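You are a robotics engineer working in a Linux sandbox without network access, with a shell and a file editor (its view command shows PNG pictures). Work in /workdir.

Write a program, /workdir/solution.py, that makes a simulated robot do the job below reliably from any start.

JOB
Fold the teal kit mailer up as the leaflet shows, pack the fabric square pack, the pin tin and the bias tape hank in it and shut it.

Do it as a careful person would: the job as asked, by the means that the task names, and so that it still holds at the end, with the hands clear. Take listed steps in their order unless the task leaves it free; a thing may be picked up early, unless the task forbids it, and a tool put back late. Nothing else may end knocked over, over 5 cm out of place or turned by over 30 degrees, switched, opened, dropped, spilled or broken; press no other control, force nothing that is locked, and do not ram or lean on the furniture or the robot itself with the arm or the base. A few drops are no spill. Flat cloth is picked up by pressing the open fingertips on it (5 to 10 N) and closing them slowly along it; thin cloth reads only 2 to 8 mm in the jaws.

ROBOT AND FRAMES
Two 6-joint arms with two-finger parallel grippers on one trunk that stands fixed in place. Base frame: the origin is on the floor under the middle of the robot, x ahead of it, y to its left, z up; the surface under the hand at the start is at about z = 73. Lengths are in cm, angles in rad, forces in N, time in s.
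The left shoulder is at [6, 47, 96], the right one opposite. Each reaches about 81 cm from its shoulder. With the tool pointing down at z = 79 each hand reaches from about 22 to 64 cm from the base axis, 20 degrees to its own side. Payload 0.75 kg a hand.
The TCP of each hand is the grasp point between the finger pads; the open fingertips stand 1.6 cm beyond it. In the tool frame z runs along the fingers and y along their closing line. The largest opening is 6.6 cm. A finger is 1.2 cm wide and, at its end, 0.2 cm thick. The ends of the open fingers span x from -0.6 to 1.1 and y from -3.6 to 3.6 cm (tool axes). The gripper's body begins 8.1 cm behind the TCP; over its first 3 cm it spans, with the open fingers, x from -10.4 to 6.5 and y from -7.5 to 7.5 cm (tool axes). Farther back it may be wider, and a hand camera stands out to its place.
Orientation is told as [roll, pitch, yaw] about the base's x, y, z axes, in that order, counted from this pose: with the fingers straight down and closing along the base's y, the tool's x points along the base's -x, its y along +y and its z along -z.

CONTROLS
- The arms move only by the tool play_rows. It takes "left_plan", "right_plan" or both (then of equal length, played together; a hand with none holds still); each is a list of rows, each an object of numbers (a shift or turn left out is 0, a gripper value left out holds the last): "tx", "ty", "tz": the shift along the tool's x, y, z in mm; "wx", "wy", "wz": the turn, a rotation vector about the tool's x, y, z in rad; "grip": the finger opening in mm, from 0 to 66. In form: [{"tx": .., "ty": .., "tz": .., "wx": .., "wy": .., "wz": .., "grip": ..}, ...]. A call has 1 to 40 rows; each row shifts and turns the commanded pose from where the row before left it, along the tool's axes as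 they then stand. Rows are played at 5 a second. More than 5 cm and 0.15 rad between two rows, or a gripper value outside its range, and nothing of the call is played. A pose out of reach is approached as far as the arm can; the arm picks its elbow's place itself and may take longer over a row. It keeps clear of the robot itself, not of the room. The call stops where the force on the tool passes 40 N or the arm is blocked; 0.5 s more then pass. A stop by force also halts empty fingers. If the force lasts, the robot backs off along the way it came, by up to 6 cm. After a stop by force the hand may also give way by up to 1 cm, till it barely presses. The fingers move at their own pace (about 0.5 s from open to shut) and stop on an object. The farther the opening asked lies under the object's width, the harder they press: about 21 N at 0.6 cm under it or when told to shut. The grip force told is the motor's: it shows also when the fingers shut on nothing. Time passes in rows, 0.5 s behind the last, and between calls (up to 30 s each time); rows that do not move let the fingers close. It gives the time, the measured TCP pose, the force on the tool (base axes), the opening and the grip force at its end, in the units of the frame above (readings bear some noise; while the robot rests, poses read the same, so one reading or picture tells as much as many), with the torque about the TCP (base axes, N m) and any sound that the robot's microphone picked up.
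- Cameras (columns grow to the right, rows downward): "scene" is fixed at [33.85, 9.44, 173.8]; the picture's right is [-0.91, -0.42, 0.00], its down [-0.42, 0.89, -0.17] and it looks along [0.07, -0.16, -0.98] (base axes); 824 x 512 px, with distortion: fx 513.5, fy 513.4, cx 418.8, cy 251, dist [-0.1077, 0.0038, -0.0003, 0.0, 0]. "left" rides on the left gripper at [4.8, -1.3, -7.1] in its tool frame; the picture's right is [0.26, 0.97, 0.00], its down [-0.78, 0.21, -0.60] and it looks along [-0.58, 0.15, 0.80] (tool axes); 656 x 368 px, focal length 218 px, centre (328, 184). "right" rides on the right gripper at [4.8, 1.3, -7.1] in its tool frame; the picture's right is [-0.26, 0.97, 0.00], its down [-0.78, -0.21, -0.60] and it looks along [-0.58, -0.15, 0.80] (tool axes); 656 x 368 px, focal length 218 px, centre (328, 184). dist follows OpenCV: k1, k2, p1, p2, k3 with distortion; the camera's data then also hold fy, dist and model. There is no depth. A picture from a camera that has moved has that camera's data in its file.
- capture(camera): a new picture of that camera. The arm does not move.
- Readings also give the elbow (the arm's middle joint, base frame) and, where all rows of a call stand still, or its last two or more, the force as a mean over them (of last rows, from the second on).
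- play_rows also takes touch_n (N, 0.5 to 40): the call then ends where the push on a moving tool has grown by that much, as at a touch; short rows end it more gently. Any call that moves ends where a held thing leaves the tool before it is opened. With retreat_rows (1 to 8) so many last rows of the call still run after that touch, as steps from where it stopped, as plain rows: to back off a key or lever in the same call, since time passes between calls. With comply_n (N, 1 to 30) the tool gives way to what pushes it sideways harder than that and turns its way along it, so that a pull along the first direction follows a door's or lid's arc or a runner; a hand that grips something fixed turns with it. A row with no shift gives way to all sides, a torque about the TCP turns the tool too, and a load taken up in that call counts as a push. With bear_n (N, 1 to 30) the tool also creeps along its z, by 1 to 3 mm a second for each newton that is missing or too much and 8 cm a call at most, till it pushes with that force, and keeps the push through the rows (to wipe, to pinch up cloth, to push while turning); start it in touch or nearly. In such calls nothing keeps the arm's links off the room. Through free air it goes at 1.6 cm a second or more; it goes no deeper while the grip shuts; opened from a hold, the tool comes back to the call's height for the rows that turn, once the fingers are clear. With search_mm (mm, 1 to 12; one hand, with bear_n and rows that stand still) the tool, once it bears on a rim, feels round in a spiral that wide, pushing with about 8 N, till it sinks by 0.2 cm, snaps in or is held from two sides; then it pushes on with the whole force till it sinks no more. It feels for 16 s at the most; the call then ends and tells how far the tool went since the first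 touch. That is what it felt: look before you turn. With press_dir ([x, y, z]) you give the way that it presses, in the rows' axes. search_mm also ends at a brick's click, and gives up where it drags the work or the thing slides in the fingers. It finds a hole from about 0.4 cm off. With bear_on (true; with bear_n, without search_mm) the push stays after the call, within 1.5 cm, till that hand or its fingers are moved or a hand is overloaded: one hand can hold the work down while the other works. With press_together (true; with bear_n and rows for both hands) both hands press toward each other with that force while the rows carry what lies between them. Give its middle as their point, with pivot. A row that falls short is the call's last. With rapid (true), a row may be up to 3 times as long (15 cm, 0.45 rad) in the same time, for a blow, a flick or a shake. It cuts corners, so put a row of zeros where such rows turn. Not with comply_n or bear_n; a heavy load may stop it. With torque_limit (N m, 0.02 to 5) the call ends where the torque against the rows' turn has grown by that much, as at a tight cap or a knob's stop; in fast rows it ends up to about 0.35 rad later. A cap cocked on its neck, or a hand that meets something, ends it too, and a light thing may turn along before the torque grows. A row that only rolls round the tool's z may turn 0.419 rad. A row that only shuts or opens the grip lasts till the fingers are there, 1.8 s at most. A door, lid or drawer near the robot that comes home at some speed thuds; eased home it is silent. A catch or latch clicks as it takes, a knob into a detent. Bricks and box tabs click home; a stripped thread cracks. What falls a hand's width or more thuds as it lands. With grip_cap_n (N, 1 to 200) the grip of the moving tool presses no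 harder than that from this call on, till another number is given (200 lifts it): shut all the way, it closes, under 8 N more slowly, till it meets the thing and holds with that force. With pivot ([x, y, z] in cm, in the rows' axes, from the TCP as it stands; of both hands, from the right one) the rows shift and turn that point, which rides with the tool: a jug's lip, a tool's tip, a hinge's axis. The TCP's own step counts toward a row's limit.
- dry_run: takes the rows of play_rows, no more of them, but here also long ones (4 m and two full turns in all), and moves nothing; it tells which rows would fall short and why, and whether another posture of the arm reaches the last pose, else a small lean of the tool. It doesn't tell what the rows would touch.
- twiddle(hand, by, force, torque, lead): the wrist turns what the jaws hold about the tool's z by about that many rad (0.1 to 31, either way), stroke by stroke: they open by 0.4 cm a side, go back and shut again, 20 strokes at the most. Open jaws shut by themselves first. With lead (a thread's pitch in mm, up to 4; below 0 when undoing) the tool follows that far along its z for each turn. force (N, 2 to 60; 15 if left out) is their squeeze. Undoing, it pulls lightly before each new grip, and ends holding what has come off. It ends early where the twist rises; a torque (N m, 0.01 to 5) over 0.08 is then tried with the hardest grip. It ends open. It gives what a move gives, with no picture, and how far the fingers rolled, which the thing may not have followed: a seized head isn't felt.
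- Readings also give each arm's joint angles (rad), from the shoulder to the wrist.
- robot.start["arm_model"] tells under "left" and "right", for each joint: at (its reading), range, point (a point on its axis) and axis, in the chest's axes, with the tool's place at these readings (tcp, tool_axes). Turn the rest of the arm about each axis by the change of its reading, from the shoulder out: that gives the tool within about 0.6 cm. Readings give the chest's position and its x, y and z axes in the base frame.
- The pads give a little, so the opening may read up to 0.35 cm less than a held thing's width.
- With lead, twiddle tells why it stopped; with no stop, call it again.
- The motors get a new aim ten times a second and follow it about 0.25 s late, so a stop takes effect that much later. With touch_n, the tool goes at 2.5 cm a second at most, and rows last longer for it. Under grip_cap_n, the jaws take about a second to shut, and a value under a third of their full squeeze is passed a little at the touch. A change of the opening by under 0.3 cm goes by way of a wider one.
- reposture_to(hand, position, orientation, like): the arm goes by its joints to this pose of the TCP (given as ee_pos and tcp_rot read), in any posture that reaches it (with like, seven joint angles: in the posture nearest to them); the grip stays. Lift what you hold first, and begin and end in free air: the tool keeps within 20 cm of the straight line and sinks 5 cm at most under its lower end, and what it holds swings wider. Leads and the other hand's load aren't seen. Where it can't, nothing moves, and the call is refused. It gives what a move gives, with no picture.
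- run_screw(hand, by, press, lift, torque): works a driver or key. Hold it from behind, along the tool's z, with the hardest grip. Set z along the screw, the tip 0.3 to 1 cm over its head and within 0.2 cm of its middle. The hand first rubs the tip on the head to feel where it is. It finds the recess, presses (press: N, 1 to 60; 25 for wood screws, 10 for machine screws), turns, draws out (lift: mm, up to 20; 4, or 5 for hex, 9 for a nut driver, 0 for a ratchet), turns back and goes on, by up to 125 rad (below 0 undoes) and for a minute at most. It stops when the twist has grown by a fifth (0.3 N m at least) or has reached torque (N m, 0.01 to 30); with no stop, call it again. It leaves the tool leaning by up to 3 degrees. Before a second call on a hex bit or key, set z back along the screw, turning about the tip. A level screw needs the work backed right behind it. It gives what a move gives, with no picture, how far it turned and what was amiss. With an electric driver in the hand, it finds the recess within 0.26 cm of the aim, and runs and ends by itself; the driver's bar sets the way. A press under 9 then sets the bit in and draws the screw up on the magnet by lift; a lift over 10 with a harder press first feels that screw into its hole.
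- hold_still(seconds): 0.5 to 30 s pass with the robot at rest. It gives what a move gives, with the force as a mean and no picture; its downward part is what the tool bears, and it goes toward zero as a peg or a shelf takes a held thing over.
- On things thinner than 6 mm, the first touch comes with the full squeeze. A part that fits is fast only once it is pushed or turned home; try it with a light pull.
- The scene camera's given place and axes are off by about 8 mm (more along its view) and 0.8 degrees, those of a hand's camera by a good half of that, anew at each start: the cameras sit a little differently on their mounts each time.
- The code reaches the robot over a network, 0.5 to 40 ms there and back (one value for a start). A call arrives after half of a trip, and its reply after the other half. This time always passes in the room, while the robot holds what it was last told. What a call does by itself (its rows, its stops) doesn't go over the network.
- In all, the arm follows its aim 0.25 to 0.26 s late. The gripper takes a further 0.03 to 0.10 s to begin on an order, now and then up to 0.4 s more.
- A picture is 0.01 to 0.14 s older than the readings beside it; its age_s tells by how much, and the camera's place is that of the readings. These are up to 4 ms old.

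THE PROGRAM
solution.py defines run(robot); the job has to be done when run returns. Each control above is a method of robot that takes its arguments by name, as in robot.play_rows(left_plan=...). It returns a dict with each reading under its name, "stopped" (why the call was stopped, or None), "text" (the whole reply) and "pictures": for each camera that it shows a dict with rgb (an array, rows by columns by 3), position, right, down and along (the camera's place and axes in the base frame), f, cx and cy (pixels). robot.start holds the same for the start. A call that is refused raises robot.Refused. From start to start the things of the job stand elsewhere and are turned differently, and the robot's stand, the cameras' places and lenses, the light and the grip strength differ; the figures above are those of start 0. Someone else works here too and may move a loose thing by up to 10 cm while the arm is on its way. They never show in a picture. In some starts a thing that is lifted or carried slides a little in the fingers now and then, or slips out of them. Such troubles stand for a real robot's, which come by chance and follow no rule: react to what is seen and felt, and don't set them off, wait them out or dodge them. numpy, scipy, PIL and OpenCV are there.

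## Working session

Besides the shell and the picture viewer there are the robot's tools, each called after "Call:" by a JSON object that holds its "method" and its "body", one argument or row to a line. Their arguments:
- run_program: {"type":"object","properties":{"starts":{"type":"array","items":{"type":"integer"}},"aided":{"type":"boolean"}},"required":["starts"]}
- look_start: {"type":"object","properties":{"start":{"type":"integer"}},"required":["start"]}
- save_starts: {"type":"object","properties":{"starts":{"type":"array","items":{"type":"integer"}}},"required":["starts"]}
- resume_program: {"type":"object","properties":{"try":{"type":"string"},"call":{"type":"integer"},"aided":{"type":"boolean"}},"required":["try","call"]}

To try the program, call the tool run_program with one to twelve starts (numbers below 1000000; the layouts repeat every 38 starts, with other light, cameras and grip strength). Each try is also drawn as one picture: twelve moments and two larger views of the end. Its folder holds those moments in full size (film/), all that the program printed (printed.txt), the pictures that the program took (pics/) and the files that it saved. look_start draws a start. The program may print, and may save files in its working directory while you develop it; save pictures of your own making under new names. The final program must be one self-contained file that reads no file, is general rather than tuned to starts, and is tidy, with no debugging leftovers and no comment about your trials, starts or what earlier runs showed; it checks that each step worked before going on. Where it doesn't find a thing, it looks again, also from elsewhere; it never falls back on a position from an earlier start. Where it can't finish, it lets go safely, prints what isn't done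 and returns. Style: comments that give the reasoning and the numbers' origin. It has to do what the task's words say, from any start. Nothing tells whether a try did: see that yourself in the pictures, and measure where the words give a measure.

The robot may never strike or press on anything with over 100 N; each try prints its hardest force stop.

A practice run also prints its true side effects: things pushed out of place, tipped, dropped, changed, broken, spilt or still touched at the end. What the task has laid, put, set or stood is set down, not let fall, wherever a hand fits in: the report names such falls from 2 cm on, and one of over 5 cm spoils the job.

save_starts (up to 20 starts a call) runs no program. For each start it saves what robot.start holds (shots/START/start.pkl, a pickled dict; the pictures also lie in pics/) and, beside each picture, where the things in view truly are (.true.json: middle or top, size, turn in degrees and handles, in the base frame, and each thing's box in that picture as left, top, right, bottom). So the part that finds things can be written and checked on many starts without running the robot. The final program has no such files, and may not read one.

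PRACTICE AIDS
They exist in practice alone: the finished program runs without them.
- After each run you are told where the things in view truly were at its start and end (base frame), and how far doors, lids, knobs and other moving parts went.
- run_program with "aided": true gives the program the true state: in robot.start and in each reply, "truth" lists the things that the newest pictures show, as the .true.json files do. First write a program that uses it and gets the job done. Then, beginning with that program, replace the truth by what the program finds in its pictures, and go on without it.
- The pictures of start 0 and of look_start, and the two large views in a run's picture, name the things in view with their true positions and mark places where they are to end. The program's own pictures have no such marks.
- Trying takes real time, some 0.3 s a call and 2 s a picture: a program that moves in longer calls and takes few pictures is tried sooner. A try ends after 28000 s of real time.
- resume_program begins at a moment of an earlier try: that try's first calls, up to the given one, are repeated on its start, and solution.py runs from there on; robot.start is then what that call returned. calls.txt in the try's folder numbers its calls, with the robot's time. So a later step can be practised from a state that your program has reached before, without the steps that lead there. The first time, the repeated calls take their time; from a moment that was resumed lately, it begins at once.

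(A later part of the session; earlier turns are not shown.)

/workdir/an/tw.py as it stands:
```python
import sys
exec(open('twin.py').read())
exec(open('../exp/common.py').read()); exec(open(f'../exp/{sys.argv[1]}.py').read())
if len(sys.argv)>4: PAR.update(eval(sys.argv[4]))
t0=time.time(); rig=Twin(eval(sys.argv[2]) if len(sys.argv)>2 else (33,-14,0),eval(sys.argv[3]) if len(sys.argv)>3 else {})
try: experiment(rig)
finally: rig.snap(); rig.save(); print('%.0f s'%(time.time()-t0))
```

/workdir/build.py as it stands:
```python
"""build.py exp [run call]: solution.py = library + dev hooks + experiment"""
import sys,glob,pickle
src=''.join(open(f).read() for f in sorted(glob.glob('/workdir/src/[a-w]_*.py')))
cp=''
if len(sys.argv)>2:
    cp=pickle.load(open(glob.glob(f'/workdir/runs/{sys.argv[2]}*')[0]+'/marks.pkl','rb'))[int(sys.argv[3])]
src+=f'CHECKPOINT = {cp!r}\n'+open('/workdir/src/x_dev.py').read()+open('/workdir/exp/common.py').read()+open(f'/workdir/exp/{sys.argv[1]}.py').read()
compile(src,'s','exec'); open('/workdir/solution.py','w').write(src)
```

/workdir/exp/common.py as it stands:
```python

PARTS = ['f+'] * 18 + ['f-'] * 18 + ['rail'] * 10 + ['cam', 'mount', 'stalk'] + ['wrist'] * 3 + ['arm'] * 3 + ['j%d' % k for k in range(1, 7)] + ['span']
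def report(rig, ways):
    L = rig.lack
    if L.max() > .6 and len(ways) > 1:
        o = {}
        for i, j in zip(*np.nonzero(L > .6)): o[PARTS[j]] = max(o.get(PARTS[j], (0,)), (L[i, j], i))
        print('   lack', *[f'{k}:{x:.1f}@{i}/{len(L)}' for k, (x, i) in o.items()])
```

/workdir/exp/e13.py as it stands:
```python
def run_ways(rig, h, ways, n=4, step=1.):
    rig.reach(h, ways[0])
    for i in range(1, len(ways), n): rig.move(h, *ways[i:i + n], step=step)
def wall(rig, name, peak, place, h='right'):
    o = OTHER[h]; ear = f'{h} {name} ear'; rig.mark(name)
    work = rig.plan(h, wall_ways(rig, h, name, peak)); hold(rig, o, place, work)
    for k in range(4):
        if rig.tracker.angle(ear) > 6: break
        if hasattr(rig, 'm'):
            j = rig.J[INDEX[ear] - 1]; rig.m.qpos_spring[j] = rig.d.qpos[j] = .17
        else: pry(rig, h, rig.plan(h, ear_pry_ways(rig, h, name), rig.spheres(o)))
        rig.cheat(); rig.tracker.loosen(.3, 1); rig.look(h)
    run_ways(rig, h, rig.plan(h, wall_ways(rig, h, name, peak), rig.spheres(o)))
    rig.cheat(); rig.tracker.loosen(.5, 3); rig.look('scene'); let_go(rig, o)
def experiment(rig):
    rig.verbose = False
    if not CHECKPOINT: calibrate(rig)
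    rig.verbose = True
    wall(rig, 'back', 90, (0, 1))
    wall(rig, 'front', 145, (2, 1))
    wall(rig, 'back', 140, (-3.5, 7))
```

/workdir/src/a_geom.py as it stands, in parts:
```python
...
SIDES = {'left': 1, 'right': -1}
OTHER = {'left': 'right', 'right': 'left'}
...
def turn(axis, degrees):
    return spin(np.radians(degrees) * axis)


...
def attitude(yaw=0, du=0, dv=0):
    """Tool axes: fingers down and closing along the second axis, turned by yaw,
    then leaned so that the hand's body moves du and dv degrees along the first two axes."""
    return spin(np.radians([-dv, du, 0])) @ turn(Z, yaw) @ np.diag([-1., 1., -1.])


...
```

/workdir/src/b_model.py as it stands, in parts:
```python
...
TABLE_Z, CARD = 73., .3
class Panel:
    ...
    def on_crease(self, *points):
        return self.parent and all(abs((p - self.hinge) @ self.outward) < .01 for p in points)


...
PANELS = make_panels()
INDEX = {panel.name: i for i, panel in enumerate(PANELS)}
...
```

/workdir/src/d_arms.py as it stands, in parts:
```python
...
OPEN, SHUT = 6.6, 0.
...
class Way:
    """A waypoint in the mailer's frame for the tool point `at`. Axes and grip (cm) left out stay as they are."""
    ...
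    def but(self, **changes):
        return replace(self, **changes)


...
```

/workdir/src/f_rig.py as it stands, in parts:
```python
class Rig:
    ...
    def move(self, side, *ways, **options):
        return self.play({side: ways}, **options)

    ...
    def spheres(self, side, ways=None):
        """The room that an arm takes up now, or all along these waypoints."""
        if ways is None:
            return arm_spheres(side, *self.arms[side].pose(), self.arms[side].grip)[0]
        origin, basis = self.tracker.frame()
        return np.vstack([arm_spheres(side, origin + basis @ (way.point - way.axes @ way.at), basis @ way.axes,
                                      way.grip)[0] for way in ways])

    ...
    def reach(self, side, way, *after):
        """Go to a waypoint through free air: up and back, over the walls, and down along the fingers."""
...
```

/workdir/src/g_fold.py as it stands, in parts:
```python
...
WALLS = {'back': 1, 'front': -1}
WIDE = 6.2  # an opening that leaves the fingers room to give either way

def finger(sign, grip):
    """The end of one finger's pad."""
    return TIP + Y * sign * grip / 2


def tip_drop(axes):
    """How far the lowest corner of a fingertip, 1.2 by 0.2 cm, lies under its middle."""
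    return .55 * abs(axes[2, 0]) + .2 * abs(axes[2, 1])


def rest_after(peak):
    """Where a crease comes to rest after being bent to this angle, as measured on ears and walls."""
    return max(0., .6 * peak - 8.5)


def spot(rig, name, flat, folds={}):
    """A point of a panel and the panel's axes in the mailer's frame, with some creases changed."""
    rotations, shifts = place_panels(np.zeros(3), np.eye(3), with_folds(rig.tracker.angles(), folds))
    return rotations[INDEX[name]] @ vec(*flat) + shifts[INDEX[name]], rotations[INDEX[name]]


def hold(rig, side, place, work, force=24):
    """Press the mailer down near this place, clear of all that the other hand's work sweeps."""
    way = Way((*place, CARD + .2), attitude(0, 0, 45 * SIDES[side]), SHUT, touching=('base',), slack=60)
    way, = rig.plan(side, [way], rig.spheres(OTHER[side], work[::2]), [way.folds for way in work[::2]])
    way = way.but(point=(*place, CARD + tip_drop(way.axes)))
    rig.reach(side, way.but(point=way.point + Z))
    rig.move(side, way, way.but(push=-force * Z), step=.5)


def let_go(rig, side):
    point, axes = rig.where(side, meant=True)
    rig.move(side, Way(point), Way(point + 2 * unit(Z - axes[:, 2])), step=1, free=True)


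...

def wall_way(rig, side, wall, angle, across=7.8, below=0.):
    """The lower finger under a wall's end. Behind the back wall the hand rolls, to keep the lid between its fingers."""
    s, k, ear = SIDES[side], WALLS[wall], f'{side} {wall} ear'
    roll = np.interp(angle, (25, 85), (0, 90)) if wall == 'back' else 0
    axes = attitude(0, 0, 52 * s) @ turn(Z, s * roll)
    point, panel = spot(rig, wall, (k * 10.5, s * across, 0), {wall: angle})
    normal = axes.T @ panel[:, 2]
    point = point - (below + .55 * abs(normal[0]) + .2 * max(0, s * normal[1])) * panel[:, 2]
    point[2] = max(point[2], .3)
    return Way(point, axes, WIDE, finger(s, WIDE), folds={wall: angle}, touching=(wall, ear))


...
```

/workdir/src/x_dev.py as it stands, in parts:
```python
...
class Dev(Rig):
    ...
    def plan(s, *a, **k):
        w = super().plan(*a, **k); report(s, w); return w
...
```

```bash
cd /workdir; python - <<'E'
s=open('src/g_fold.py').read()
a=s.index('def hold('); b=s.index('def let_go')
s=s[:a]+'''def graze(rig, way, name, flat, gap=0., face=-1):
    """The waypoint whose working finger, with its tip over this point of a panel, lies against that face of it."""
    point, axes = spot(rig, name, (*flat, CARD / 2 * (1 + face)), way.folds)
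    depth = np.arange(0, 6.6, .2)[:, None]
    outline = np.vstack([np.hstack([k * (.55 + .34 * depth), sign * (.2 + .4 * depth), -depth])
                         for k in (1, -1) for sign in ((np.sign(way.at[1]), 0) if way.at[1] else (1, -1))])
    outline = outline @ way.axes.T @ axes
    over = ((outline + (*flat, 0)) @ RIM_NORMALS[INDEX[name]].T - RIM_OFFSETS[INDEX[name]]).max(1) < 0
    depth = (-face * outline[over | (np.tile(depth[:, 0], 4) == 0), 2]).max()
    return way.but(point=point + face * (depth + gap) * axes[:, 2])


def crease_force(rig, name, angle, lever):
    """The push (N) that holds a panel at this angle."""
    panel = PANELS[INDEX[name]]
    length = np.ptp([corner @ panel.axis for corner in panel.corners if panel.on_crease(corner)])
    return CREASE_STIFFNESS * length * np.radians(angle - max(rig.tracker.angle(name), rest_after(angle))) / lever


def hold(rig, side, places, work, force=24):
    """Press the mailer down at the first of these places that is clear of all that the other hand's work sweeps."""
    s, options = SIDES[side], []
    swept, sweep = rig.spheres(OTHER[side], work[::2]), [way.folds for way in work[::2]]
    for rank, place in enumerate(places):
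        for yaw, du in ((0, -15), (60 * s, 0), (-60 * s, -15)):
            way = Way((*place, CARD + .3), attitude(yaw, du, 42 * s), SHUT, touching=('base', side + ' outer'), slack=60)
            options.append((rig.plan(side, [way], swept, sweep)[0], rig.lack.max() + .15 * rank))
    way, lack = min(options, key=lambda option: option[1])
    print('hold', way.point[:2], '%.1f' % lack, way.axes[:, 2].round(1), way.axes[:, 0].round(1))
    way = way.but(point=(*way.point[:2], CARD + tip_drop(way.axes)))
    rig.reach(side, way.but(point=way.point + Z))
    rig.move(side, way, way.but(push=-force * Z), step=.5)


'''+s[b:]
a=s.index('def wall_way(')
s=s[:a]+'''def wall_way(rig, side, wall, angle, across=7.9, gap=0.):
    """The lower finger under a wall's end. Behind the back wall the hand rolls, to keep the lid between its fingers."""
    s, k, ear = SIDES[side], WALLS[wall], f'{side} {wall} ear'
    roll = np.interp(angle, (25, 85), (0, 90)) if wall == 'back' else 0
    way = Way(Z, attitude(0, 0, 54 * s) @ turn(Z, s * roll), WIDE, finger(s, WIDE),
              folds={wall: angle}, touching=(wall, ear, side + ' wing'))
    way = graze(rig, way, wall, (k * 10.6, s * across), gap)
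    way.point[2] = max(way.point[2], .3)
    if not gap:
        way.push = max(0, crease_force(rig, wall, angle, 5)) * spot(rig, wall, Z, way.folds)[1][:, 2]
    return way


def wall_ways(rig, side, wall, peak):
    """In under the ear, round with the wall to the peak, back to its new rest and out again."""
    start, rest = rig.tracker.angle(wall), rest_after(peak)
    if start < 15:  # the tip stops at the ear's root till the wall has been lifted
        ways = [wall_way(rig, side, wall, start, across, .1) for across in (15.5, 13, 11, 9.3)]
        ways += [wall_way(rig, side, wall, angle, 9.3) for angle in (12, 24)]
        start = 30
    else:
        ways = [wall_way(rig, side, wall, start, across, gap) for across, gap in ((16, .5), (13, .5), (10, .6), (7.9, .3))]
    ways += [wall_way(rig, side, wall, angle) for angle in np.linspace(start, peak, 2 + int((peak - start) / 12))]
    ways += [wall_way(rig, side, wall, angle).but(push=ways[-1].push * (angle - rest) / (peak - rest))
             for angle in np.linspace(peak, rest, 2 + int((peak - rest) / 15))[1:]]
    return ways + [wall_way(rig, side, wall, rest, across, .5) for across in (7.9, 11, 14, 17)]


'''
s=s.replace("WIDE = 6.2","CREASE_STIFFNESS = 2.3  # N cm per rad and cm of crease\nWIDE = 6.2")
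open('src/g_fold.py','w').write(s)
s=open('exp/common.py').read().replace("if L.max() > .6:","if L.max() > .6 and len(ways) > 1:")
open('exp/common.py','w').write(s)
s=open('exp/e13.py').read()
s=s[:s.index("    wall(rig, 'back', 90")]+'''    wall(rig, 'back', 75, [(0, 2), (-2, 4), (-2, 6)])
    wall(rig, 'back', 105, [(-2, 5), (-3, 7.5)])
    wall(rig, 'back', 135, [(-2, 7.5), (-4, 7.5)])
'''
open('exp/e13.py','w').write(s)
E
cd an; python tw.py e13 "(38.2,-12.3,-12)" "{}" "dict(k=2.3)"; cd ..; python build.py e13 033 20
```

```text
== back
hold [0. 2.] 0.0 [ 0.2 -0.7 -0.7] [-0.4  0.6 -0.7]
1 l -0.0,2.0,1.7 F 0,-0,-0 |38.2 -12.3 -0.0 y-12 t0|  
2 l 0.0,2.0,0.6 F 0,-0,23  l.f>B 
3 r 10.6,-15.5,0.3 F 0,0,-0 RBE=9  l.f>B 
4 r 10.5,-9.5,0.9 F 0,-2,-2 B=6 L=-3 RBE=37  l.f>B r.f>RBE 
5 r 9.3,-8.9,3.8 F 4,-9,-1 B=47 RBE=28 |38.3 -12.1 -0.0 y-10 t0|  l.f>B r.f>RBE 
6 r 9.4,-8.5,3.4 F 2,-6,-1  l.f>B r.f>RBE 
7 r 10.1,-14.0,2.4 F 0,-0,-0 B=32 RBE=14  l.f>B r.f>RBE 
8 r 10.1,-17.0,2.4 F 0,-0,-0  l.f>B 
9 l -0.3,2.5,2.5 F -0,0,0  l.f>B 
== back
hold [-2.  5.] 0.0 [ 0.2 -0.7 -0.7] [-0.4  0.6 -0.7]
10 l -2.0,5.0,1.7 F -0,-0,-0  
11 l -2.0,5.0,0.6 F 0,-0,23  l.f>B 
12 r 10.3,-16.0,2.1 F 0,0,-0  l.f>B 
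13 r 10.5,-8.0,1.8 F 0,-1,-0 B=36 RBE=31  l.f>B r.f>RBE 
14 r 7.1,-8.3,4.6 F 4,-4,-3 B=73 RBE=16 RW=8  l.f>B r.f>RBE r.f>RW 
15 r 5.5,-8.6,4.7 F 4,-7,-2 B=84 L=1 RW=-1 |37.8 -12.2 0.0 y-13 t0|  l.f>B r.f>B r.f>RBE r.f>RW 
16 r 9.3,-8.0,3.2 F -1,-1,-3 B=51 RBE=20 RW=5 |38.4 -11.9 -0.0 y-10 t0|  l.f>B r.f>B r.f>RBE r.f>RW 
17 r 9.2,-17.0,3.7 F 0,-0,0 B=42 L=-2 RBE=14 RW=-0  l.f>B r.f>RBE 
18 l -2.2,5.6,2.5 F -0,0,0  l.f>B 
== back
hold [-4.   7.5] 0.2 [ 0.5 -0.6 -0.6] [-0.8 -0.1 -0.5]
19 l -4.0,7.5,1.7 F 0,-0,-0  
20 l -4.0,7.5,0.6 F 0,0,23  l.f>B 
21 r 9.9,-16.0,2.9 F 0,0,-0  l.f>B 
22 r 10.0,-8.1,2.8 F 0,-2,-0 B=46 RBE=24  l.f>B r.f>RBE r.f>RW 
23 r 5.8,-8.5,5.1 F 4,-7,-0 B=83 RBE=14 |38.0 -12.1 0.2 y-12 t1|  l.f>B r.f>B r.f>RBE r.f>RW 
24 r 2.9,-8.8,4.8 F 10,-8,14 B=108 RO=-3 |37.5 -12.1 0.1 y-14 t1|  l.f>B r.f>B r.f>RW 
25 r 6.3,-8.0,4.8 F 1,-1,-1 B=71 L=6 RO=-0 RW=11  l.f>B r.f>B r.f>RW 
26 r 7.8,-14.0,4.7 F 0,-0,0 B=53 L=-2 RW=-0  l.f>B r.f>RW r.rail>RW 
27 r 7.8,-17.0,4.7 F 0,-0,0  l.f>B 
28 l -4.4,8.1,2.5 F -0,0,0  l.f>B 
35 s
```

```bash
cd /workdir; ls; ls src exp an; wc -l src/*.py exp/e13.py exp/common.py; ls tries 2>/dev/null | tail -5
```

```text
an
build.py
dev
exp
pics
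runs
shots
solution.py
src
start0
tmp
an:
cal.pkl
cal.py
carve.py
fr.py
fr2.py
fr3.py
half.json
kin.py
lay.py
lib.py
occ.npy
stiff.py
stiff2.py
t1.py
tips.py
tips2.py
top.py
tw.py
twin.py
vis.py

exp:
common.py
e10.py
e11.py
e12.py
e13.py
e2.py
e3.py
e4.py
e5.py
e6.py
e7.py
e8.py
e9.py

src:
a_geom.py
b_model.py
c_vision.py
d_arms.py
e_plan.py
f_rig.py
g_fold.py
w_tmp.py
x_dev.py
  115 src/a_geom.py
  101 src/b_model.py
  257 src/c_vision.py
  103 src/d_arms.py
  120 src/e_plan.py
  100 src/f_rig.py
  125 src/g_fold.py
   15 src/w_tmp.py
   70 src/x_dev.py
   21 exp/e13.py
    8 exp/common.py
 1035 total
```

```bash
cd /workdir; cat src/a_geom.py src/b_model.py
```

```text
from dataclasses import dataclass, field, replace

import cv2
import numpy as np
from scipy.ndimage import map_coordinates
from scipy.spatial.distance import cdist
from scipy.spatial.transform import Rotation

# ---------------------------------------------------------------- geometry

X, Y, Z = np.eye(3)
SIDES = {'left': 1, 'right': -1}
OTHER = {'left': 'right', 'right': 'left'}


def vec(*numbers):
    return np.array(numbers, float)


def unit(v):
    return v / np.linalg.norm(v)


def sind(degrees):
    return np.sin(np.radians(degrees))


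def cosd(degrees):
    return np.cos(np.radians(degrees))


def spin(rotvec):
    """Rotation matrix of a rotation vector (rad)."""
    return cv2.Rodrigues(np.array(rotvec, float))[0]


def turn(axis, degrees):
    return spin(np.radians(degrees) * axis)


def rotvec_of(matrix):
    return Rotation.from_matrix(matrix).as_rotvec()


def attitude(yaw=0, du=0, dv=0):
    """Tool axes: fingers down and closing along the second axis, turned by yaw,
    then leaned so that the hand's body moves du and dv degrees along the first two axes."""
    return spin(np.radians([-dv, du, 0])) @ turn(Z, yaw) @ np.diag([-1., 1., -1.])


# ---------------------------------------------------------------- arm kinematics

# Link sizes as robot.start['arm_model'] gives them (cm). The model's third joint is a dummy.
UPPER_ARM, FOREARM, HAND = vec(5.955, 0, 30), 30., 20.
# The usable ranges. Near the straight elbow (0.196) and wrist (0) small moves need wild joint turns,
# and the shoulder keeps 0.05 in reserve for pressing.
JOINT_LOW = vec(-3., -1.8, .55, -3., .2, -3.)
JOINT_HIGH = vec(3., 1.17, 3.05, 3., 2.15, 3.)
JOINT_RESERVE, LONGEST_SPAN = .08, 59.3
LINK_TO_TOOL = np.array([[0, 0, 1.], [0, 1, 0], [-1, 0, 0]])


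def shoulder(side):
    return vec(6, 47 * SIDES[side], 96)


def read_joints(side, reading):
    """The six joint angles, signed so that both arms share one model."""
    q = np.array(reading[side + '_joint angles'])[[0, 1, 3, 4, 5, 6]]
    return q * [-1, 1, 1, -1, 1, -1] if side == 'left' else q


def forward(side, q):
    """TCP, tool axes, and a point on and the direction of each joint's axis."""
    base = spin(q[0] * Z)
    upper = base @ spin(q[1] * Y)
    fore = upper @ spin((q[2] - np.pi / 2) * Y)
    rolled = fore @ spin(q[3] * X)
    hand = rolled @ spin(q[4] * Y)
    top = shoulder(side)
    elbow = top + upper @ UPPER_ARM
    wrist = elbow + FOREARM * fore[:, 0]
    points = np.array([top, top, elbow, wrist, wrist, wrist])
    axes = np.array([Z, base[:, 1], base[:, 1], fore[:, 0], rolled[:, 1], hand[:, 0]])
    return wrist + HAND * hand[:, 0], hand @ spin(q[5] * X) @ LINK_TO_TOOL, points, axes


def inverse(side, tcp, axes, near=None):
    """Joint angles for a tool pose; of the wrist's two solutions the one closer to near."""
    wrist = tcp - HAND * axes[:, 2] - shoulder(side)
    upper = np.linalg.norm(UPPER_ARM)
    span = min(np.linalg.norm(wrist), upper + FOREARM - 1e-3)
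    azimuth = np.arctan2(wrist[1], wrist[0])
    slope = np.arctan2(wrist[2], np.hypot(*wrist[:2]))
    upper_slope = slope + np.arccos((upper ** 2 + span ** 2 - FOREARM ** 2) / (2 * upper * span))
    fore_slope = slope - np.arccos((FOREARM ** 2 + span ** 2 - upper ** 2) / (2 * FOREARM * span))
    fore = spin(azimuth * Z) @ spin(-fore_slope * Y)
    along = fore.T @ axes[:, 2]
    pitch, roll = np.arccos(np.clip(along[0], -1, 1)), np.arctan2(along[1], -along[2])
    across = (fore @ spin(roll * X) @ spin(pitch * Y)).T @ axes[:, 1]
    lift = np.arctan2(UPPER_ARM[2], UPPER_ARM[0]) - upper_slope
    q = vec(azimuth, lift, np.pi / 2 - fore_slope - lift, roll, pitch, np.arctan2(across[2], across[1]))
    if near is None:
        return q
    flipped = q * [1, 1, 1, 1, -1, 1] + [0, 0, 0, np.pi, 0, np.pi]
    return min((near + (k - near + np.pi) % (2 * np.pi) - np.pi for k in (q, flipped)),
               key=lambda k: np.abs(k - near).sum())


def joint_margin(side, tcp, axes):
    """How far (rad) the tightest joint is from its limit at this pose; below 0 is out of reach."""
    q = inverse(side, tcp, axes)
    return min((q - JOINT_LOW).min(), (JOINT_HIGH - q).min())


# ---------------------------------------------------------------- the mailer's shape

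# Mailer frame: origin on the table under the middle of the base, u toward the lid, v to the left.
# The outlines (cm) were measured on the flat blank. The creases lie in the card's middle plane.
TABLE_Z, CARD = 73., .3


class Panel:
    def __init__(self, name, parent, hinge, outward, outline):
        self.name, self.parent = name, parent
        self.hinge, self.outward = vec(*hinge, CARD / 2), vec(*outward, 0)
        self.axis = np.cross(self.outward, Z)  # a positive angle folds the panel up
        corners = np.array([(u, v, CARD / 2) for u, v in outline])
        if np.cross(corners[1] - corners[0], corners[2] - corners[1])[2] < 0:
            corners = corners[::-1]
        self.corners = corners
        self.edges = np.roll(corners, -1, 0) - corners
        self.normals = np.array([unit(np.cross(edge, Z)) for edge in self.edges])

    def on_crease(self, *points):
        return self.parent and all(abs((p - self.hinge) @ self.outward) < .01 for p in points)


def make_panels():
    def both(half):
        return half + [(u, -v) for u, v in reversed(half)]

    panels = [Panel('base', None, (0, 0), (1, 0), both([(-5.65, 9.3), (5.65, 9.3)])),
              Panel('front', 'base', (-5.65, 0), (-1, 0), both([(-11.85, 9), (-5.65, 9)])),
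              Panel('back', 'base', (5.65, 0), (1, 0), both([(5.65, 9), (12, 9)])),
              Panel('lid', 'back', (12, 0), (1, 0), both([(12, 8.2), (23.05, 8.2)])),
              Panel('tuck', 'lid', (23.05, 0), (1, 0),
                    both([(23.05, 7.75), (26.55, 7.75), (27.65, 7.45), (28.45, 6.65), (28.75, 5.55)]))]
    for side, s in SIDES.items():
        for name, parent, crease, outline in (
                ('front ear', 'front', 9, [(-11.65, 9), (-11.52, 11.65), (-10.17, 14.13),
                                           (-6.35, 14.13), (-6, 13.8), (-6, 9)]),
                ('back ear', 'back', 9, [(11.75, 9), (11.6, 11.7), (10.2, 14.13),
                                         (6.35, 14.13), (6, 13.8), (6, 9)]),
                ('outer', 'base', 9.3, [(-5.77, 9.3), (-5.77, 15.65), (5.77, 15.65), (5.77, 9.3)]),
                ('top', side + ' outer', 15.65, [(-5.35, 15.65), (-5.33, 16.4), (5.33, 16.4), (5.35, 15.65)]),
                ('inner', side + ' top', 16.4, [(-5.33, 16.4), (-5.02, 22.37), (5.02, 22.37), (5.33, 16.4)]),
                ('wing', 'lid', 8.2, [(12.25, 8.2), (12.7, 9.6), (13.4, 10.7), (14.4, 11.7), (15.6, 12.65),
                                      (17, 13.57), (20.5, 13.57), (22.38, 8.2)])):
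            panels.append(Panel(f'{side} {name}', parent, (0, s * crease), (0, s), [(u, s * v) for u, v in outline]))
    return panels


PANELS = make_panels()
INDEX = {panel.name: i for i, panel in enumerate(PANELS)}


def lineage(i):
    """The panel's number and those of all panels between it and the base."""
    return [i] + lineage(INDEX[PANELS[i].parent]) if i else []


CARRIED_BY = np.array([[j in lineage(i) for j in range(len(PANELS))] for i in range(len(PANELS))])


def edge_samples(step=.4):
    """Points on all cut edges and creases: panel, place, outward normal, and whether it is a cut."""
    samples = []
    for i, panel in enumerate(PANELS):
        children = [p for p in PANELS if p.parent == panel.name]
        for start, edge, normal in zip(panel.corners, panel.edges, panel.normals):
            if any(child.on_crease(start, start + edge) for child in children):
                continue
            count = max(1, int(np.linalg.norm(edge) / step))
            for point in start + np.outer((np.arange(count) + .5) / count, edge):
                in_notch = point[0] < -11 and abs(point[1]) < 1.3
                on_tab = abs(point[1]) > 22.3 and 1.8 < abs(point[0]) < 4.1
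                if panel.on_crease(start, start + edge):
                    samples += [(i, point, normal, False), (i, point, -normal, False)]
                elif not in_notch and not on_tab:
                    samples.append((i, point, normal, True))
    return [np.array(column) for column in zip(*samples)]


def place_panels(origin, axes, angles):
    """Rotation and shift that take each panel from the flat blank to its place."""
    rotations, shifts = [axes], [origin]
    for panel, angle in zip(PANELS[1:], angles[1:]):
        parent = INDEX[panel.parent]
        rotation = rotations[parent] @ turn(panel.axis, angle)
        rotations.append(rotation)
        shifts.append(shifts[parent] + (rotations[parent] - rotation) @ panel.hinge)
    return np.array(rotations), np.array(shifts)


def cast_rays(placed, eye, points, grow=0.):
    """For each panel and point: where the ray from the eye meets the panel (1 = at the point), or inf."""
    hits = []
    for panel, rotation, shift in zip(PANELS, *placed):
        start, ways = (eye - shift) @ rotation, (points - eye) @ rotation
        t = (CARD / 2 - start[2]) / (ways[:, 2] + 1e-12)
        beyond = (start + t[:, None] * ways) @ panel.normals.T - (panel.corners * panel.normals).sum(1)
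        hits.append(np.where((t > 0) & (beyond.max(1) < grow), t, np.inf))
    return np.array(hits)
```

```bash
cd /workdir; cat src/c_vision.py src/d_arms.py
```

```text
# ---------------------------------------------------------------- seeing

class View:
    """One picture with its camera's data, white-balanced on the table."""

    def __init__(self, name, reply):
        self.name, self.data = name, reply['pictures'][name]
        self.eye = np.array(self.data['position'], float)
        axes = np.stack([self.data[k] for k in ('right', 'down', 'along')], 1)
        self.axes = Rotation.from_matrix(axes).as_matrix()
        self.joints = read_joints(name, reply) if name in SIDES else None
        rgb = self.data['rgb'].astype(np.float32)
        # The table is the largest thing that is bright in all three colours. It is cream, not grey.
        dimmest = rgb.min(2)
        table = (dimmest >= np.percentile(dimmest, 80)) & (dimmest <= np.percentile(dimmest, 95))
        self.rgb = rgb / np.maximum(np.median(rgb[table], 0), 60) * np.float32([1, .97, .88])
        red, green = cv2.GaussianBlur(self.rgb, (0, 0), .6).transpose(2, 0, 1)[:2]
        self.teal = (green - red) / (green + red + .15)  # about 0.3 on the card, under 0.05 elsewhere
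        self.red = red

    def pixels(self, pose, points):
        """Pixel coordinates and depth of points, seen from the pose (axes, eye)."""
        local = (points - pose[1]) @ pose[0]
        depth = local[..., 2]
        x, y = (local[..., k] / np.maximum(depth, .5) for k in (0, 1))
        data = self.data
        if 'dist' in data:
            k1, k2, p1, p2, k3 = data['dist']
            r2 = np.minimum(x * x + y * y, 1.5)
            radial = 1 + k1 * r2 + k2 * r2 ** 2 + k3 * r2 ** 3
            x, y = (x * radial + 2 * p1 * x * y + p2 * (r2 + 2 * x * x),
                    y * radial + 2 * p2 * x * y + p1 * (r2 + 2 * y * y))
        return np.stack([data['cx'] + data['f'] * x, data['cy'] + data.get('fy', data['f']) * y], -1) - .5, depth

    def sample(self, image, pixels, outside=0.):
        return map_coordinates(image, [pixels[..., 1], pixels[..., 0]], order=1, cval=outside)

    def votes(self):
        """1 on card, -1 on anything else that is bright, 0 on the dark robot, which may hide either."""
        return np.where(self.teal > .15, 1, np.where(self.red > .45, -1, 0)).astype(np.float32)

    def find_edges(self, pixels, normals, reach):
        """Along each normal, the offset (px) of the sharpest step from teal to something lighter."""
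        steps = np.arange(-np.ceil(reach.max()) - 2, np.ceil(reach.max()) + 2.1, .5)
        lines = pixels[:, None] + steps[None, :, None] * normals[:, None]
        teal, red = self.sample(self.teal, lines, np.nan), self.sample(self.red, lines, np.nan)
        lighter = (red[:, 8:] > red[:, :-8] + .05) & (red[:, 8:] > .36)  # the fingers are darker than 0.36
        drop = np.where(lighter & (teal[:, :-8] > .15), teal[:, :-8] - teal[:, 8:], 0)
        drop *= np.clip(1.2 - .5 * (steps[4:-4] / reach[:, None]) ** 2, 0, 1) * (np.abs(steps[4:-4]) <= reach[:, None])
        best, rows = drop.argmax(1), np.arange(len(pixels))
        # Blur mixes colours linearly, so the edge lies where green minus red is at half height.
        window = self.sample(self.rgb[..., 1] - self.rgb[..., 0], lines[rows[:, None], best[:, None] + np.arange(9)])
        share = np.clip((window - window[:, -1:]) / np.maximum(window[:, :1] - window[:, -1:], 1e-3), 0, 1)
        return steps[best] + .5 * (share.sum(1) - .5), drop[rows, best] > .13


class Tracker:
    """Kalman filter over all that the pictures of the mailer tell.

    The motors' readings are off by a constant angle in each joint, which puts the fingertips
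    up to 1 cm from where they are read, and the cameras sit askew. The blank's outline is known,
    so each picture of it corrects these errors along with its own pose and crease angles.
    Lengths are in cm and angles in degrees.
    """
    JOINTS = {'right': slice(0, 6), 'left': slice(6, 12)}
    MOUNT = {'right': slice(12, 18), 'left': slice(18, 24), 'scene': slice(24, 30)}
    JITTER = slice(30, 36)  # what one picture's camera pose has beyond the model
    POSE = slice(36, 42)    # x, y, z, roll, pitch, yaw of the mailer
    CREASES = 42            # then one angle for each panel

    def __init__(self):
        hand_mount, scene_mount = [.3] * 3 + [.3] * 3, [.8] * 3 + [1.2] * 3
        spread = [1.6] * 12 + hand_mount * 2 + scene_mount + [0] * 6 + [0, 0, .01, .02, .02, 0] + [.1] * len(PANELS)
        self.cov = np.diag(np.square(spread)) + 1e-8 * np.eye(len(spread))
        self.state = np.zeros(len(spread))
        self.state[self.POSE] = 33, -15, TABLE_Z, 0, 0, 0
        self.samples = edge_samples()

    def offsets(self, side):
        return np.radians(self.state[self.JOINTS[side]])

    def frame(self, state=None):
        pose = (self.state if state is None else state)[self.POSE]
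        return pose[:3].copy(), turn(Z, pose[5]) @ turn(Y, pose[4]) @ turn(X, pose[3])

    def pose(self):
        return self.state[self.POSE][[0, 1, 5]]

    def angle(self, name):
        return self.state[self.CREASES + INDEX[name]]

    def angles(self):
        return self.state[self.CREASES:].copy()

    def doubt(self, name):
        return np.sqrt(self.cov.diagonal()[self.CREASES + INDEX[name]])

    def placed(self, state=None):
        state = self.state if state is None else state
        return place_panels(*self.frame(state), state[self.CREASES:])

    def reset(self, i, value, spread):
        self.state[i] = value
        self.cov[i, :] = self.cov[:, i] = 0
        self.cov[i, i] = spread ** 2

    def expect(self, name, angle, spread):
        self.reset(self.CREASES + INDEX[name], angle, spread)

    def loosen(self, shift, yaw):
        """The mailer may have slid."""
        for i, spread in zip((0, 1, 5), (shift, shift, yaw)):
            self.cov[self.POSE.start + i, self.POSE.start + i] += spread ** 2

    def camera(self, view, state=None):
        """The camera's true axes and place, and the axes of the joints that carry it."""
        state = self.state if state is None else state
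        axes, eye, joints = view.axes, view.eye, None
        if view.name in SIDES:
            tcp, tool = forward(view.name, view.joints)[:2]
            true_tcp, true_tool, *joints = forward(view.name, view.joints + np.radians(state[self.JOINTS[view.name]]))
            axes, eye = true_tool @ tool.T @ axes, true_tcp + true_tool @ tool.T @ (eye - tcp)
        error = state[self.MOUNT[view.name]] + state[self.JITTER]
        return axes @ spin(np.radians(error[:3])), eye + axes @ error[3:], joints

    def visible_edges(self, view, state):
        """The samples at which the picture should show teal ending: panel, flat point, flat way outward."""
        axes, eye, _ = self.camera(view, state)
        placed = self.placed(state)
        owner, flat, normal, cut = self.samples
        rotation, shift = placed[0][owner], placed[1][owner]
        sight = flat - np.einsum('nji,nj->ni', rotation, eye - shift)
        distance = np.linalg.norm(sight, axis=1)
        sight /= distance[:, None]
        along = np.cross(Z, normal)
        across = np.cross(along, sight)
        across /= np.linalg.norm(across, axis=1)[:, None] + 1e-9
        across *= np.where((across * normal).sum(1) < 0, -1, 1)[:, None]
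        # Only the card's faces are teal, its cut edges are brown. A crease is rounded.
        flat = flat + CARD / 2 * np.where(cut[:, None], -np.sign(sight[:, 2:]) * Z, across)
        points = np.einsum('nij,nj->ni', rotation, flat) + shift
        outward = np.einsum('nij,nj->ni', rotation, across)
        hits = cast_rays(placed, eye, points, .15)
        hits[owner, np.arange(len(owner))] = np.inf
        hidden = hits.min(0) < 1 - .5 / distance
        pixel = distance / view.data['f']
        clear = np.isinf(cast_rays(placed, eye, points + outward * (.2 + 2 * pixel)[:, None], .1).min(0))
        brown = cut & (-(sight * normal).sum(1) * CARD > 2.2 * pixel)
        broad = ~cut | (np.abs(sight[:, 2]) > .12)
        pixels, depth = view.pixels((axes, eye), points)
        inside = (depth > 3) & (pixels > 4).all(1) & (pixels < np.array(view.teal.shape[::-1]) - 5).all(1)
        keep = inside & ~hidden & (clear | brown) & broad & (np.abs((sight * along).sum(1)) < .95)
        return owner[keep], flat[keep], across[keep], along[keep]

    def predict(self, view, state, owner, flat, across, along):
        """Pixels and picture normals of edge samples, and how the state moves them along those normals."""
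        axes, eye, joints = self.camera(view, state)
        rotations, shifts = self.placed(state)
        points, across, along = (np.einsum('nij,nj->ni', rotations[owner], k) for k in (flat, across, along))
        points = points + shifts[owner]
        pixels = view.pixels((axes, eye), points)[0]
        slope = np.stack([view.pixels((axes, eye), points + .01 * k)[0] - pixels for k in (X, Y, Z)], 2) / .01
        normals = np.einsum('nij,nj->ni', slope, along)[:, ::-1] * [1, -1]
        normals /= np.linalg.norm(normals, axis=1)[:, None]
        normals *= np.sign(np.einsum('ni,nij,nj->n', normals, slope, across))[:, None]
        pull = np.einsum('ni,nij->nj', normals, slope)
        moment = np.cross(points, pull)

        def swing(pivots, directions):
            return np.radians(moment @ directions.T - pull @ np.cross(directions, pivots).T)

        jacobian = np.zeros((len(points), len(state)))
        jacobian[:, self.MOUNT[view.name]] = jacobian[:, self.JITTER] = -np.hstack([swing(eye, axes.T), pull @ axes])
        if joints:
            jacobian[:, self.JOINTS[view.name]] = -swing(*joints)
        jacobian[:, self.POSE] = np.hstack([pull, swing(shifts[0], rotations[0].T)])
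        pivots = np.einsum('nij,nj->ni', rotations, [p.hinge for p in PANELS]) + shifts
        directions = np.einsum('nij,nj->ni', rotations, [p.axis for p in PANELS])
        jacobian[:, self.CREASES:] = swing(pivots, directions) * CARRIED_BY[owner]
        return pixels, normals, jacobian

    def update(self, view):
        """Fit the state to the picture's edges. Returns how many fit, and their share of those found."""
        for i, spread in zip(range(self.JITTER.start, self.JITTER.stop), [.12] * 3 + [.04] * 3):
            self.reset(i, 0, spread)
        state, cov, information = self.state.copy(), self.cov, np.linalg.inv(self.cov)
        fitting = found = np.zeros(0, bool)
        for widest in (40, 25, 15, 9, 5, 3, 3):
            edges = self.visible_edges(view, state)
            if len(edges[0]) < 20:
                return 0, 0.
            pixels, normals, jacobian = self.predict(view, state, *edges)
            reach = np.minimum(3 + 2.5 * np.sqrt((jacobian @ self.cov * jacobian).sum(1)), widest)
            offset, found = view.find_edges(pixels, normals, reach)
            target = pixels + offset[:, None] * normals
            for _ in range(3):
                pixels, normals, jacobian = self.predict(view, state, *edges)
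                miss = ((target - pixels) * normals).sum(1)
                # Neighbouring samples share their errors, so each counts as a third of a measurement.
                noise = np.hypot(reach / 5, .03 * np.linalg.norm(jacobian[:, self.POSE][:, :3], axis=1))
                weight = found / (1 + (miss / noise) ** 2) / (3 * noise ** 2)
                cov = np.linalg.inv(information + jacobian.T @ (weight[:, None] * jacobian))
                state = state + cov @ (jacobian.T @ (weight * miss) + information @ (self.state - state))
            fitting = found & (np.abs(miss) < 1.5 * noise)
        share = fitting.sum() / max(found.sum(), 1)
        if fitting.sum() >= 20 and share > .6:
            self.state, self.cov = state, cov
            self.state[self.JITTER] = 0
        return fitting.sum(), share

    def touch(self, side, joints, at, height):
        """A tool point is known to rest at this height over the table."""
        tcp, tool, points, axes = forward(side, joints + self.offsets(side))
        point, jacobian = tcp + tool @ at, np.zeros(len(self.state))
        jacobian[self.JOINTS[side]] = np.radians(np.cross(axes, point - points)[:, 2])
        miss, variance = TABLE_Z + height - point[2], jacobian @ self.cov @ jacobian + .06 ** 2
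        if abs(miss) < .5:  # farther off, it is not there that the finger has stopped
            gain = self.cov @ jacobian / variance
            self.state, self.cov = self.state + gain * miss, self.cov - np.outer(gain, gain) * variance

    def outlines(self, state):
        return [panel.corners @ rotation.T + shift for panel, rotation, shift in zip(PANELS, *self.placed(state))]

    def search_pose(self, view, yaws):
        """Find the mailer anywhere on the table by its silhouette in a picture from above."""
        cell, low, size = .5, vec(-10, -85), (260, 260)
        axes, eye, _ = self.camera(view)
        grid = np.dstack([low + cell * np.indices(size).transpose(1, 2, 0), np.full(size, TABLE_Z)])
        votes = view.sample(view.votes(), view.pixels((axes, eye), grid)[0])
        best = (-np.inf,)
        for yaw in yaws:
            state = self.state.copy()
            state[self.POSE.start + 5] = yaw
            shadows = [(eye + (c - eye) * (eye[2] - TABLE_Z) / (eye[2] - c[:, 2:]))[:, :2] for c in self.outlines(state)]
            corner, far = np.vstack(shadows).min(0), np.vstack(shadows).max(0)
            shape = np.zeros(((far - corner) / cell + 2).astype(int), np.float32)
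            for shadow in shadows:
                cv2.fillConvexPoly(shape, ((shadow - corner)[:, ::-1] / cell * 16).astype(np.int32), 1, shift=4)
            scores = cv2.matchTemplate(votes, shape, cv2.TM_CCORR)
            place = low + cell * np.array(np.unravel_index(scores.argmax(), scores.shape))
            best = max(best, (scores.max(), scores.max() / shape.sum(), *(self.pose()[:2] + place - corner), yaw))
        for i, value, spread in zip((0, 1, 5), best[2:], (2., 2., 4.)):
            self.reset(self.POSE.start + i, value, spread)
        return best[1]

    def agreement(self, view, state=None):
        """Pixels of card less pixels of table within the silhouette that the state gives."""
        state = self.state if state is None else state
        pose = self.camera(view, state)[:2]
        shape = np.zeros(view.teal.shape, np.uint8)
        for corners in self.outlines(state):
            pixels, depth = view.pixels(pose, corners)
            if depth.min() > 1:
                cv2.fillConvexPoly(shape, (pixels * 16).astype(np.int32), 1, shift=4)
        return view.votes()[shape > 0]


# ---------------------------------------------------------------- moving

TIP = vec(.4, 0, 1.48)  # the middle between the fingertips' ends, as the hand cameras and touches show it
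OPEN, SHUT = 6.6, 0.

# The soft joints, fitted to readings of free moves: how far each sags (rad) under a unit of the
# arm's own weight, its friction's dead band (rad), and how far it gives (rad per N cm).
SAG = vec(0, 8.4, 5.7, 28.6, 15.9, 25.7) / 1000
DEAD_BAND, DEAD_BAND_PER_SAG = vec(4.5, 0, 8.1, 3, 3.2, 7) / 1000, vec(0, .66, .15, 0, 0, 0)
GIVE = vec(5.5, 4.6, 4.6, 18, 15, 40) / 1e5


class Unfinished(Exception):
    """A step has failed for good."""


@dataclass
class Way:
    """A waypoint in the mailer's frame for the tool point `at`. Axes and grip (cm) left out stay as they are."""
    point: tuple
    axes: np.ndarray = None
    grip: float = None
    at: tuple = tuple(TIP)
    push: tuple = (0, 0, 0)                    # the force (N) that the point is to exert there
    folds: dict = field(default_factory=dict)  # crease angles that will have changed by then
    touching: tuple = ()                       # panels that may lie against the working finger
    slack: float = 30.                         # by how many degrees the planner may readily turn the hand
    loose: bool = False                        # whether it may also shift the point

    def __post_init__(self):
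        self.point, self.at, self.push = vec(*self.point), vec(*self.at), vec(*self.push)

    def but(self, **changes):
        return replace(self, **changes)


class Arm:
    """Turns true tool poses into rows, making up for reading errors, sag and friction."""

    def __init__(self, side, reading, tracker):
        self.side, self.tracker = side, tracker
        self.read = self.goal = read_joints(side, reading)  # where the joints are, and are meant to be
        self.lag, self.push, self.grip = np.zeros(6), np.zeros(3), OPEN
        self.aim = self.goal - self.sag(self.goal)          # what the controller is believed to be told

    def pose(self, joints=None):
        """True TCP and tool axes at these readings (by default the ones meant)."""
        return forward(self.side, (self.goal if joints is None else joints) + self.tracker.offsets(self.side))[:2]

    def sag(self, joints):
        _, tool, points, axes = forward(self.side, joints)
        levers = (np.outer([1.81, 1.81, 0, 0, 0, 0], points[2] - points[1])
                  + np.outer([1.28, 1.28, 1.28, 0, 0, 0], points[3] - points[2]) + tool @ vec(-1.5, 0, 10))
        return SAG * (axes * np.cross(levers, -Z)).sum(1) / 30

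    def expand(self, ways, frame, step):
        """Even steps through the waypoints: TCP, axes, grip and push, in the base frame."""
        origin, basis = frame
        (tcp, axes), push, grip, steps = self.pose(), self.push, self.grip, []
        for way in ways:
            start, end = tcp + axes @ way.at, origin + basis @ way.point
            twist = np.zeros(3) if way.axes is None else rotvec_of(axes.T @ basis @ way.axes)
            grip = grip if way.grip is None else way.grip
            count = int(np.ceil(max(.5, np.linalg.norm(end - start) / step - .05, np.linalg.norm(twist) / .115,
                                    np.linalg.norm(basis @ way.push - push) / 4)))
            for share in np.arange(1, count + 1) / count:
                now = axes @ spin(share * twist)
                steps.append((start + share * (end - start) - now @ way.at, now, grip,
                              push + share * (basis @ way.push - push)))
            tcp, axes, _, push = steps[-1]
        return steps

    def row(self, tcp, axes, grip, push):
        offsets = self.tracker.offsets(self.side)
        goal = inverse(self.side, tcp, axes, self.goal + offsets) - offsets
        sag = self.sag(goal)
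        band = DEAD_BAND + DEAD_BAND_PER_SAG * np.abs(sag)
        # A joint trails by its dead band. At a reversal the command crosses that band six times as fast as
        # the joint is to move, so it neither dwells there nor jumps back and forth.
        _, _, points, joint_axes = forward(self.side, goal)
        levers = GIVE[:, None] * np.cross(joint_axes, tcp + axes @ TIP - points)
        lag = np.clip(self.lag - 6 * (goal - self.goal + levers @ (push - self.push)), -band, band)
        give = levers @ push
        aim = goal - sag - lag + give
        (old, old_axes), (new, new_axes) = forward(self.side, self.aim)[:2], forward(self.side, aim)[:2]
        shift, twist = old_axes.T @ (new - old) * 10, rotvec_of(old_axes.T @ new_axes)
        excess = max(np.linalg.norm(shift) / 49, np.linalg.norm(twist) / .148)
        if excess > 1:  # over the limits of a row: the next one makes up for the rest
            shift, twist = shift / excess, twist / excess
            aim = inverse(self.side, old + old_axes @ shift / 10, old_axes @ spin(twist), aim)
        self.goal, self.aim, self.lag, self.push, self.grip = goal, aim, lag, push, grip
        return dict(zip(('tx', 'ty', 'tz', 'wx', 'wy', 'wz', 'grip'), map(float, (*shift, *twist, grip * 10))))

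    def relax(self):
        """Mean to be just where the arm is, pushing nowhere, with every joint in the middle of its dead band."""
        self.goal, self.lag, self.push = self.read, np.zeros(6), np.zeros(3)

    def error(self, at=TIP):
        """Where the tool point is, less where it is meant to be."""
        (tcp, axes), (goal, goal_axes) = self.pose(self.read), self.pose()
        return tcp + axes @ at - goal - goal_axes @ at
```

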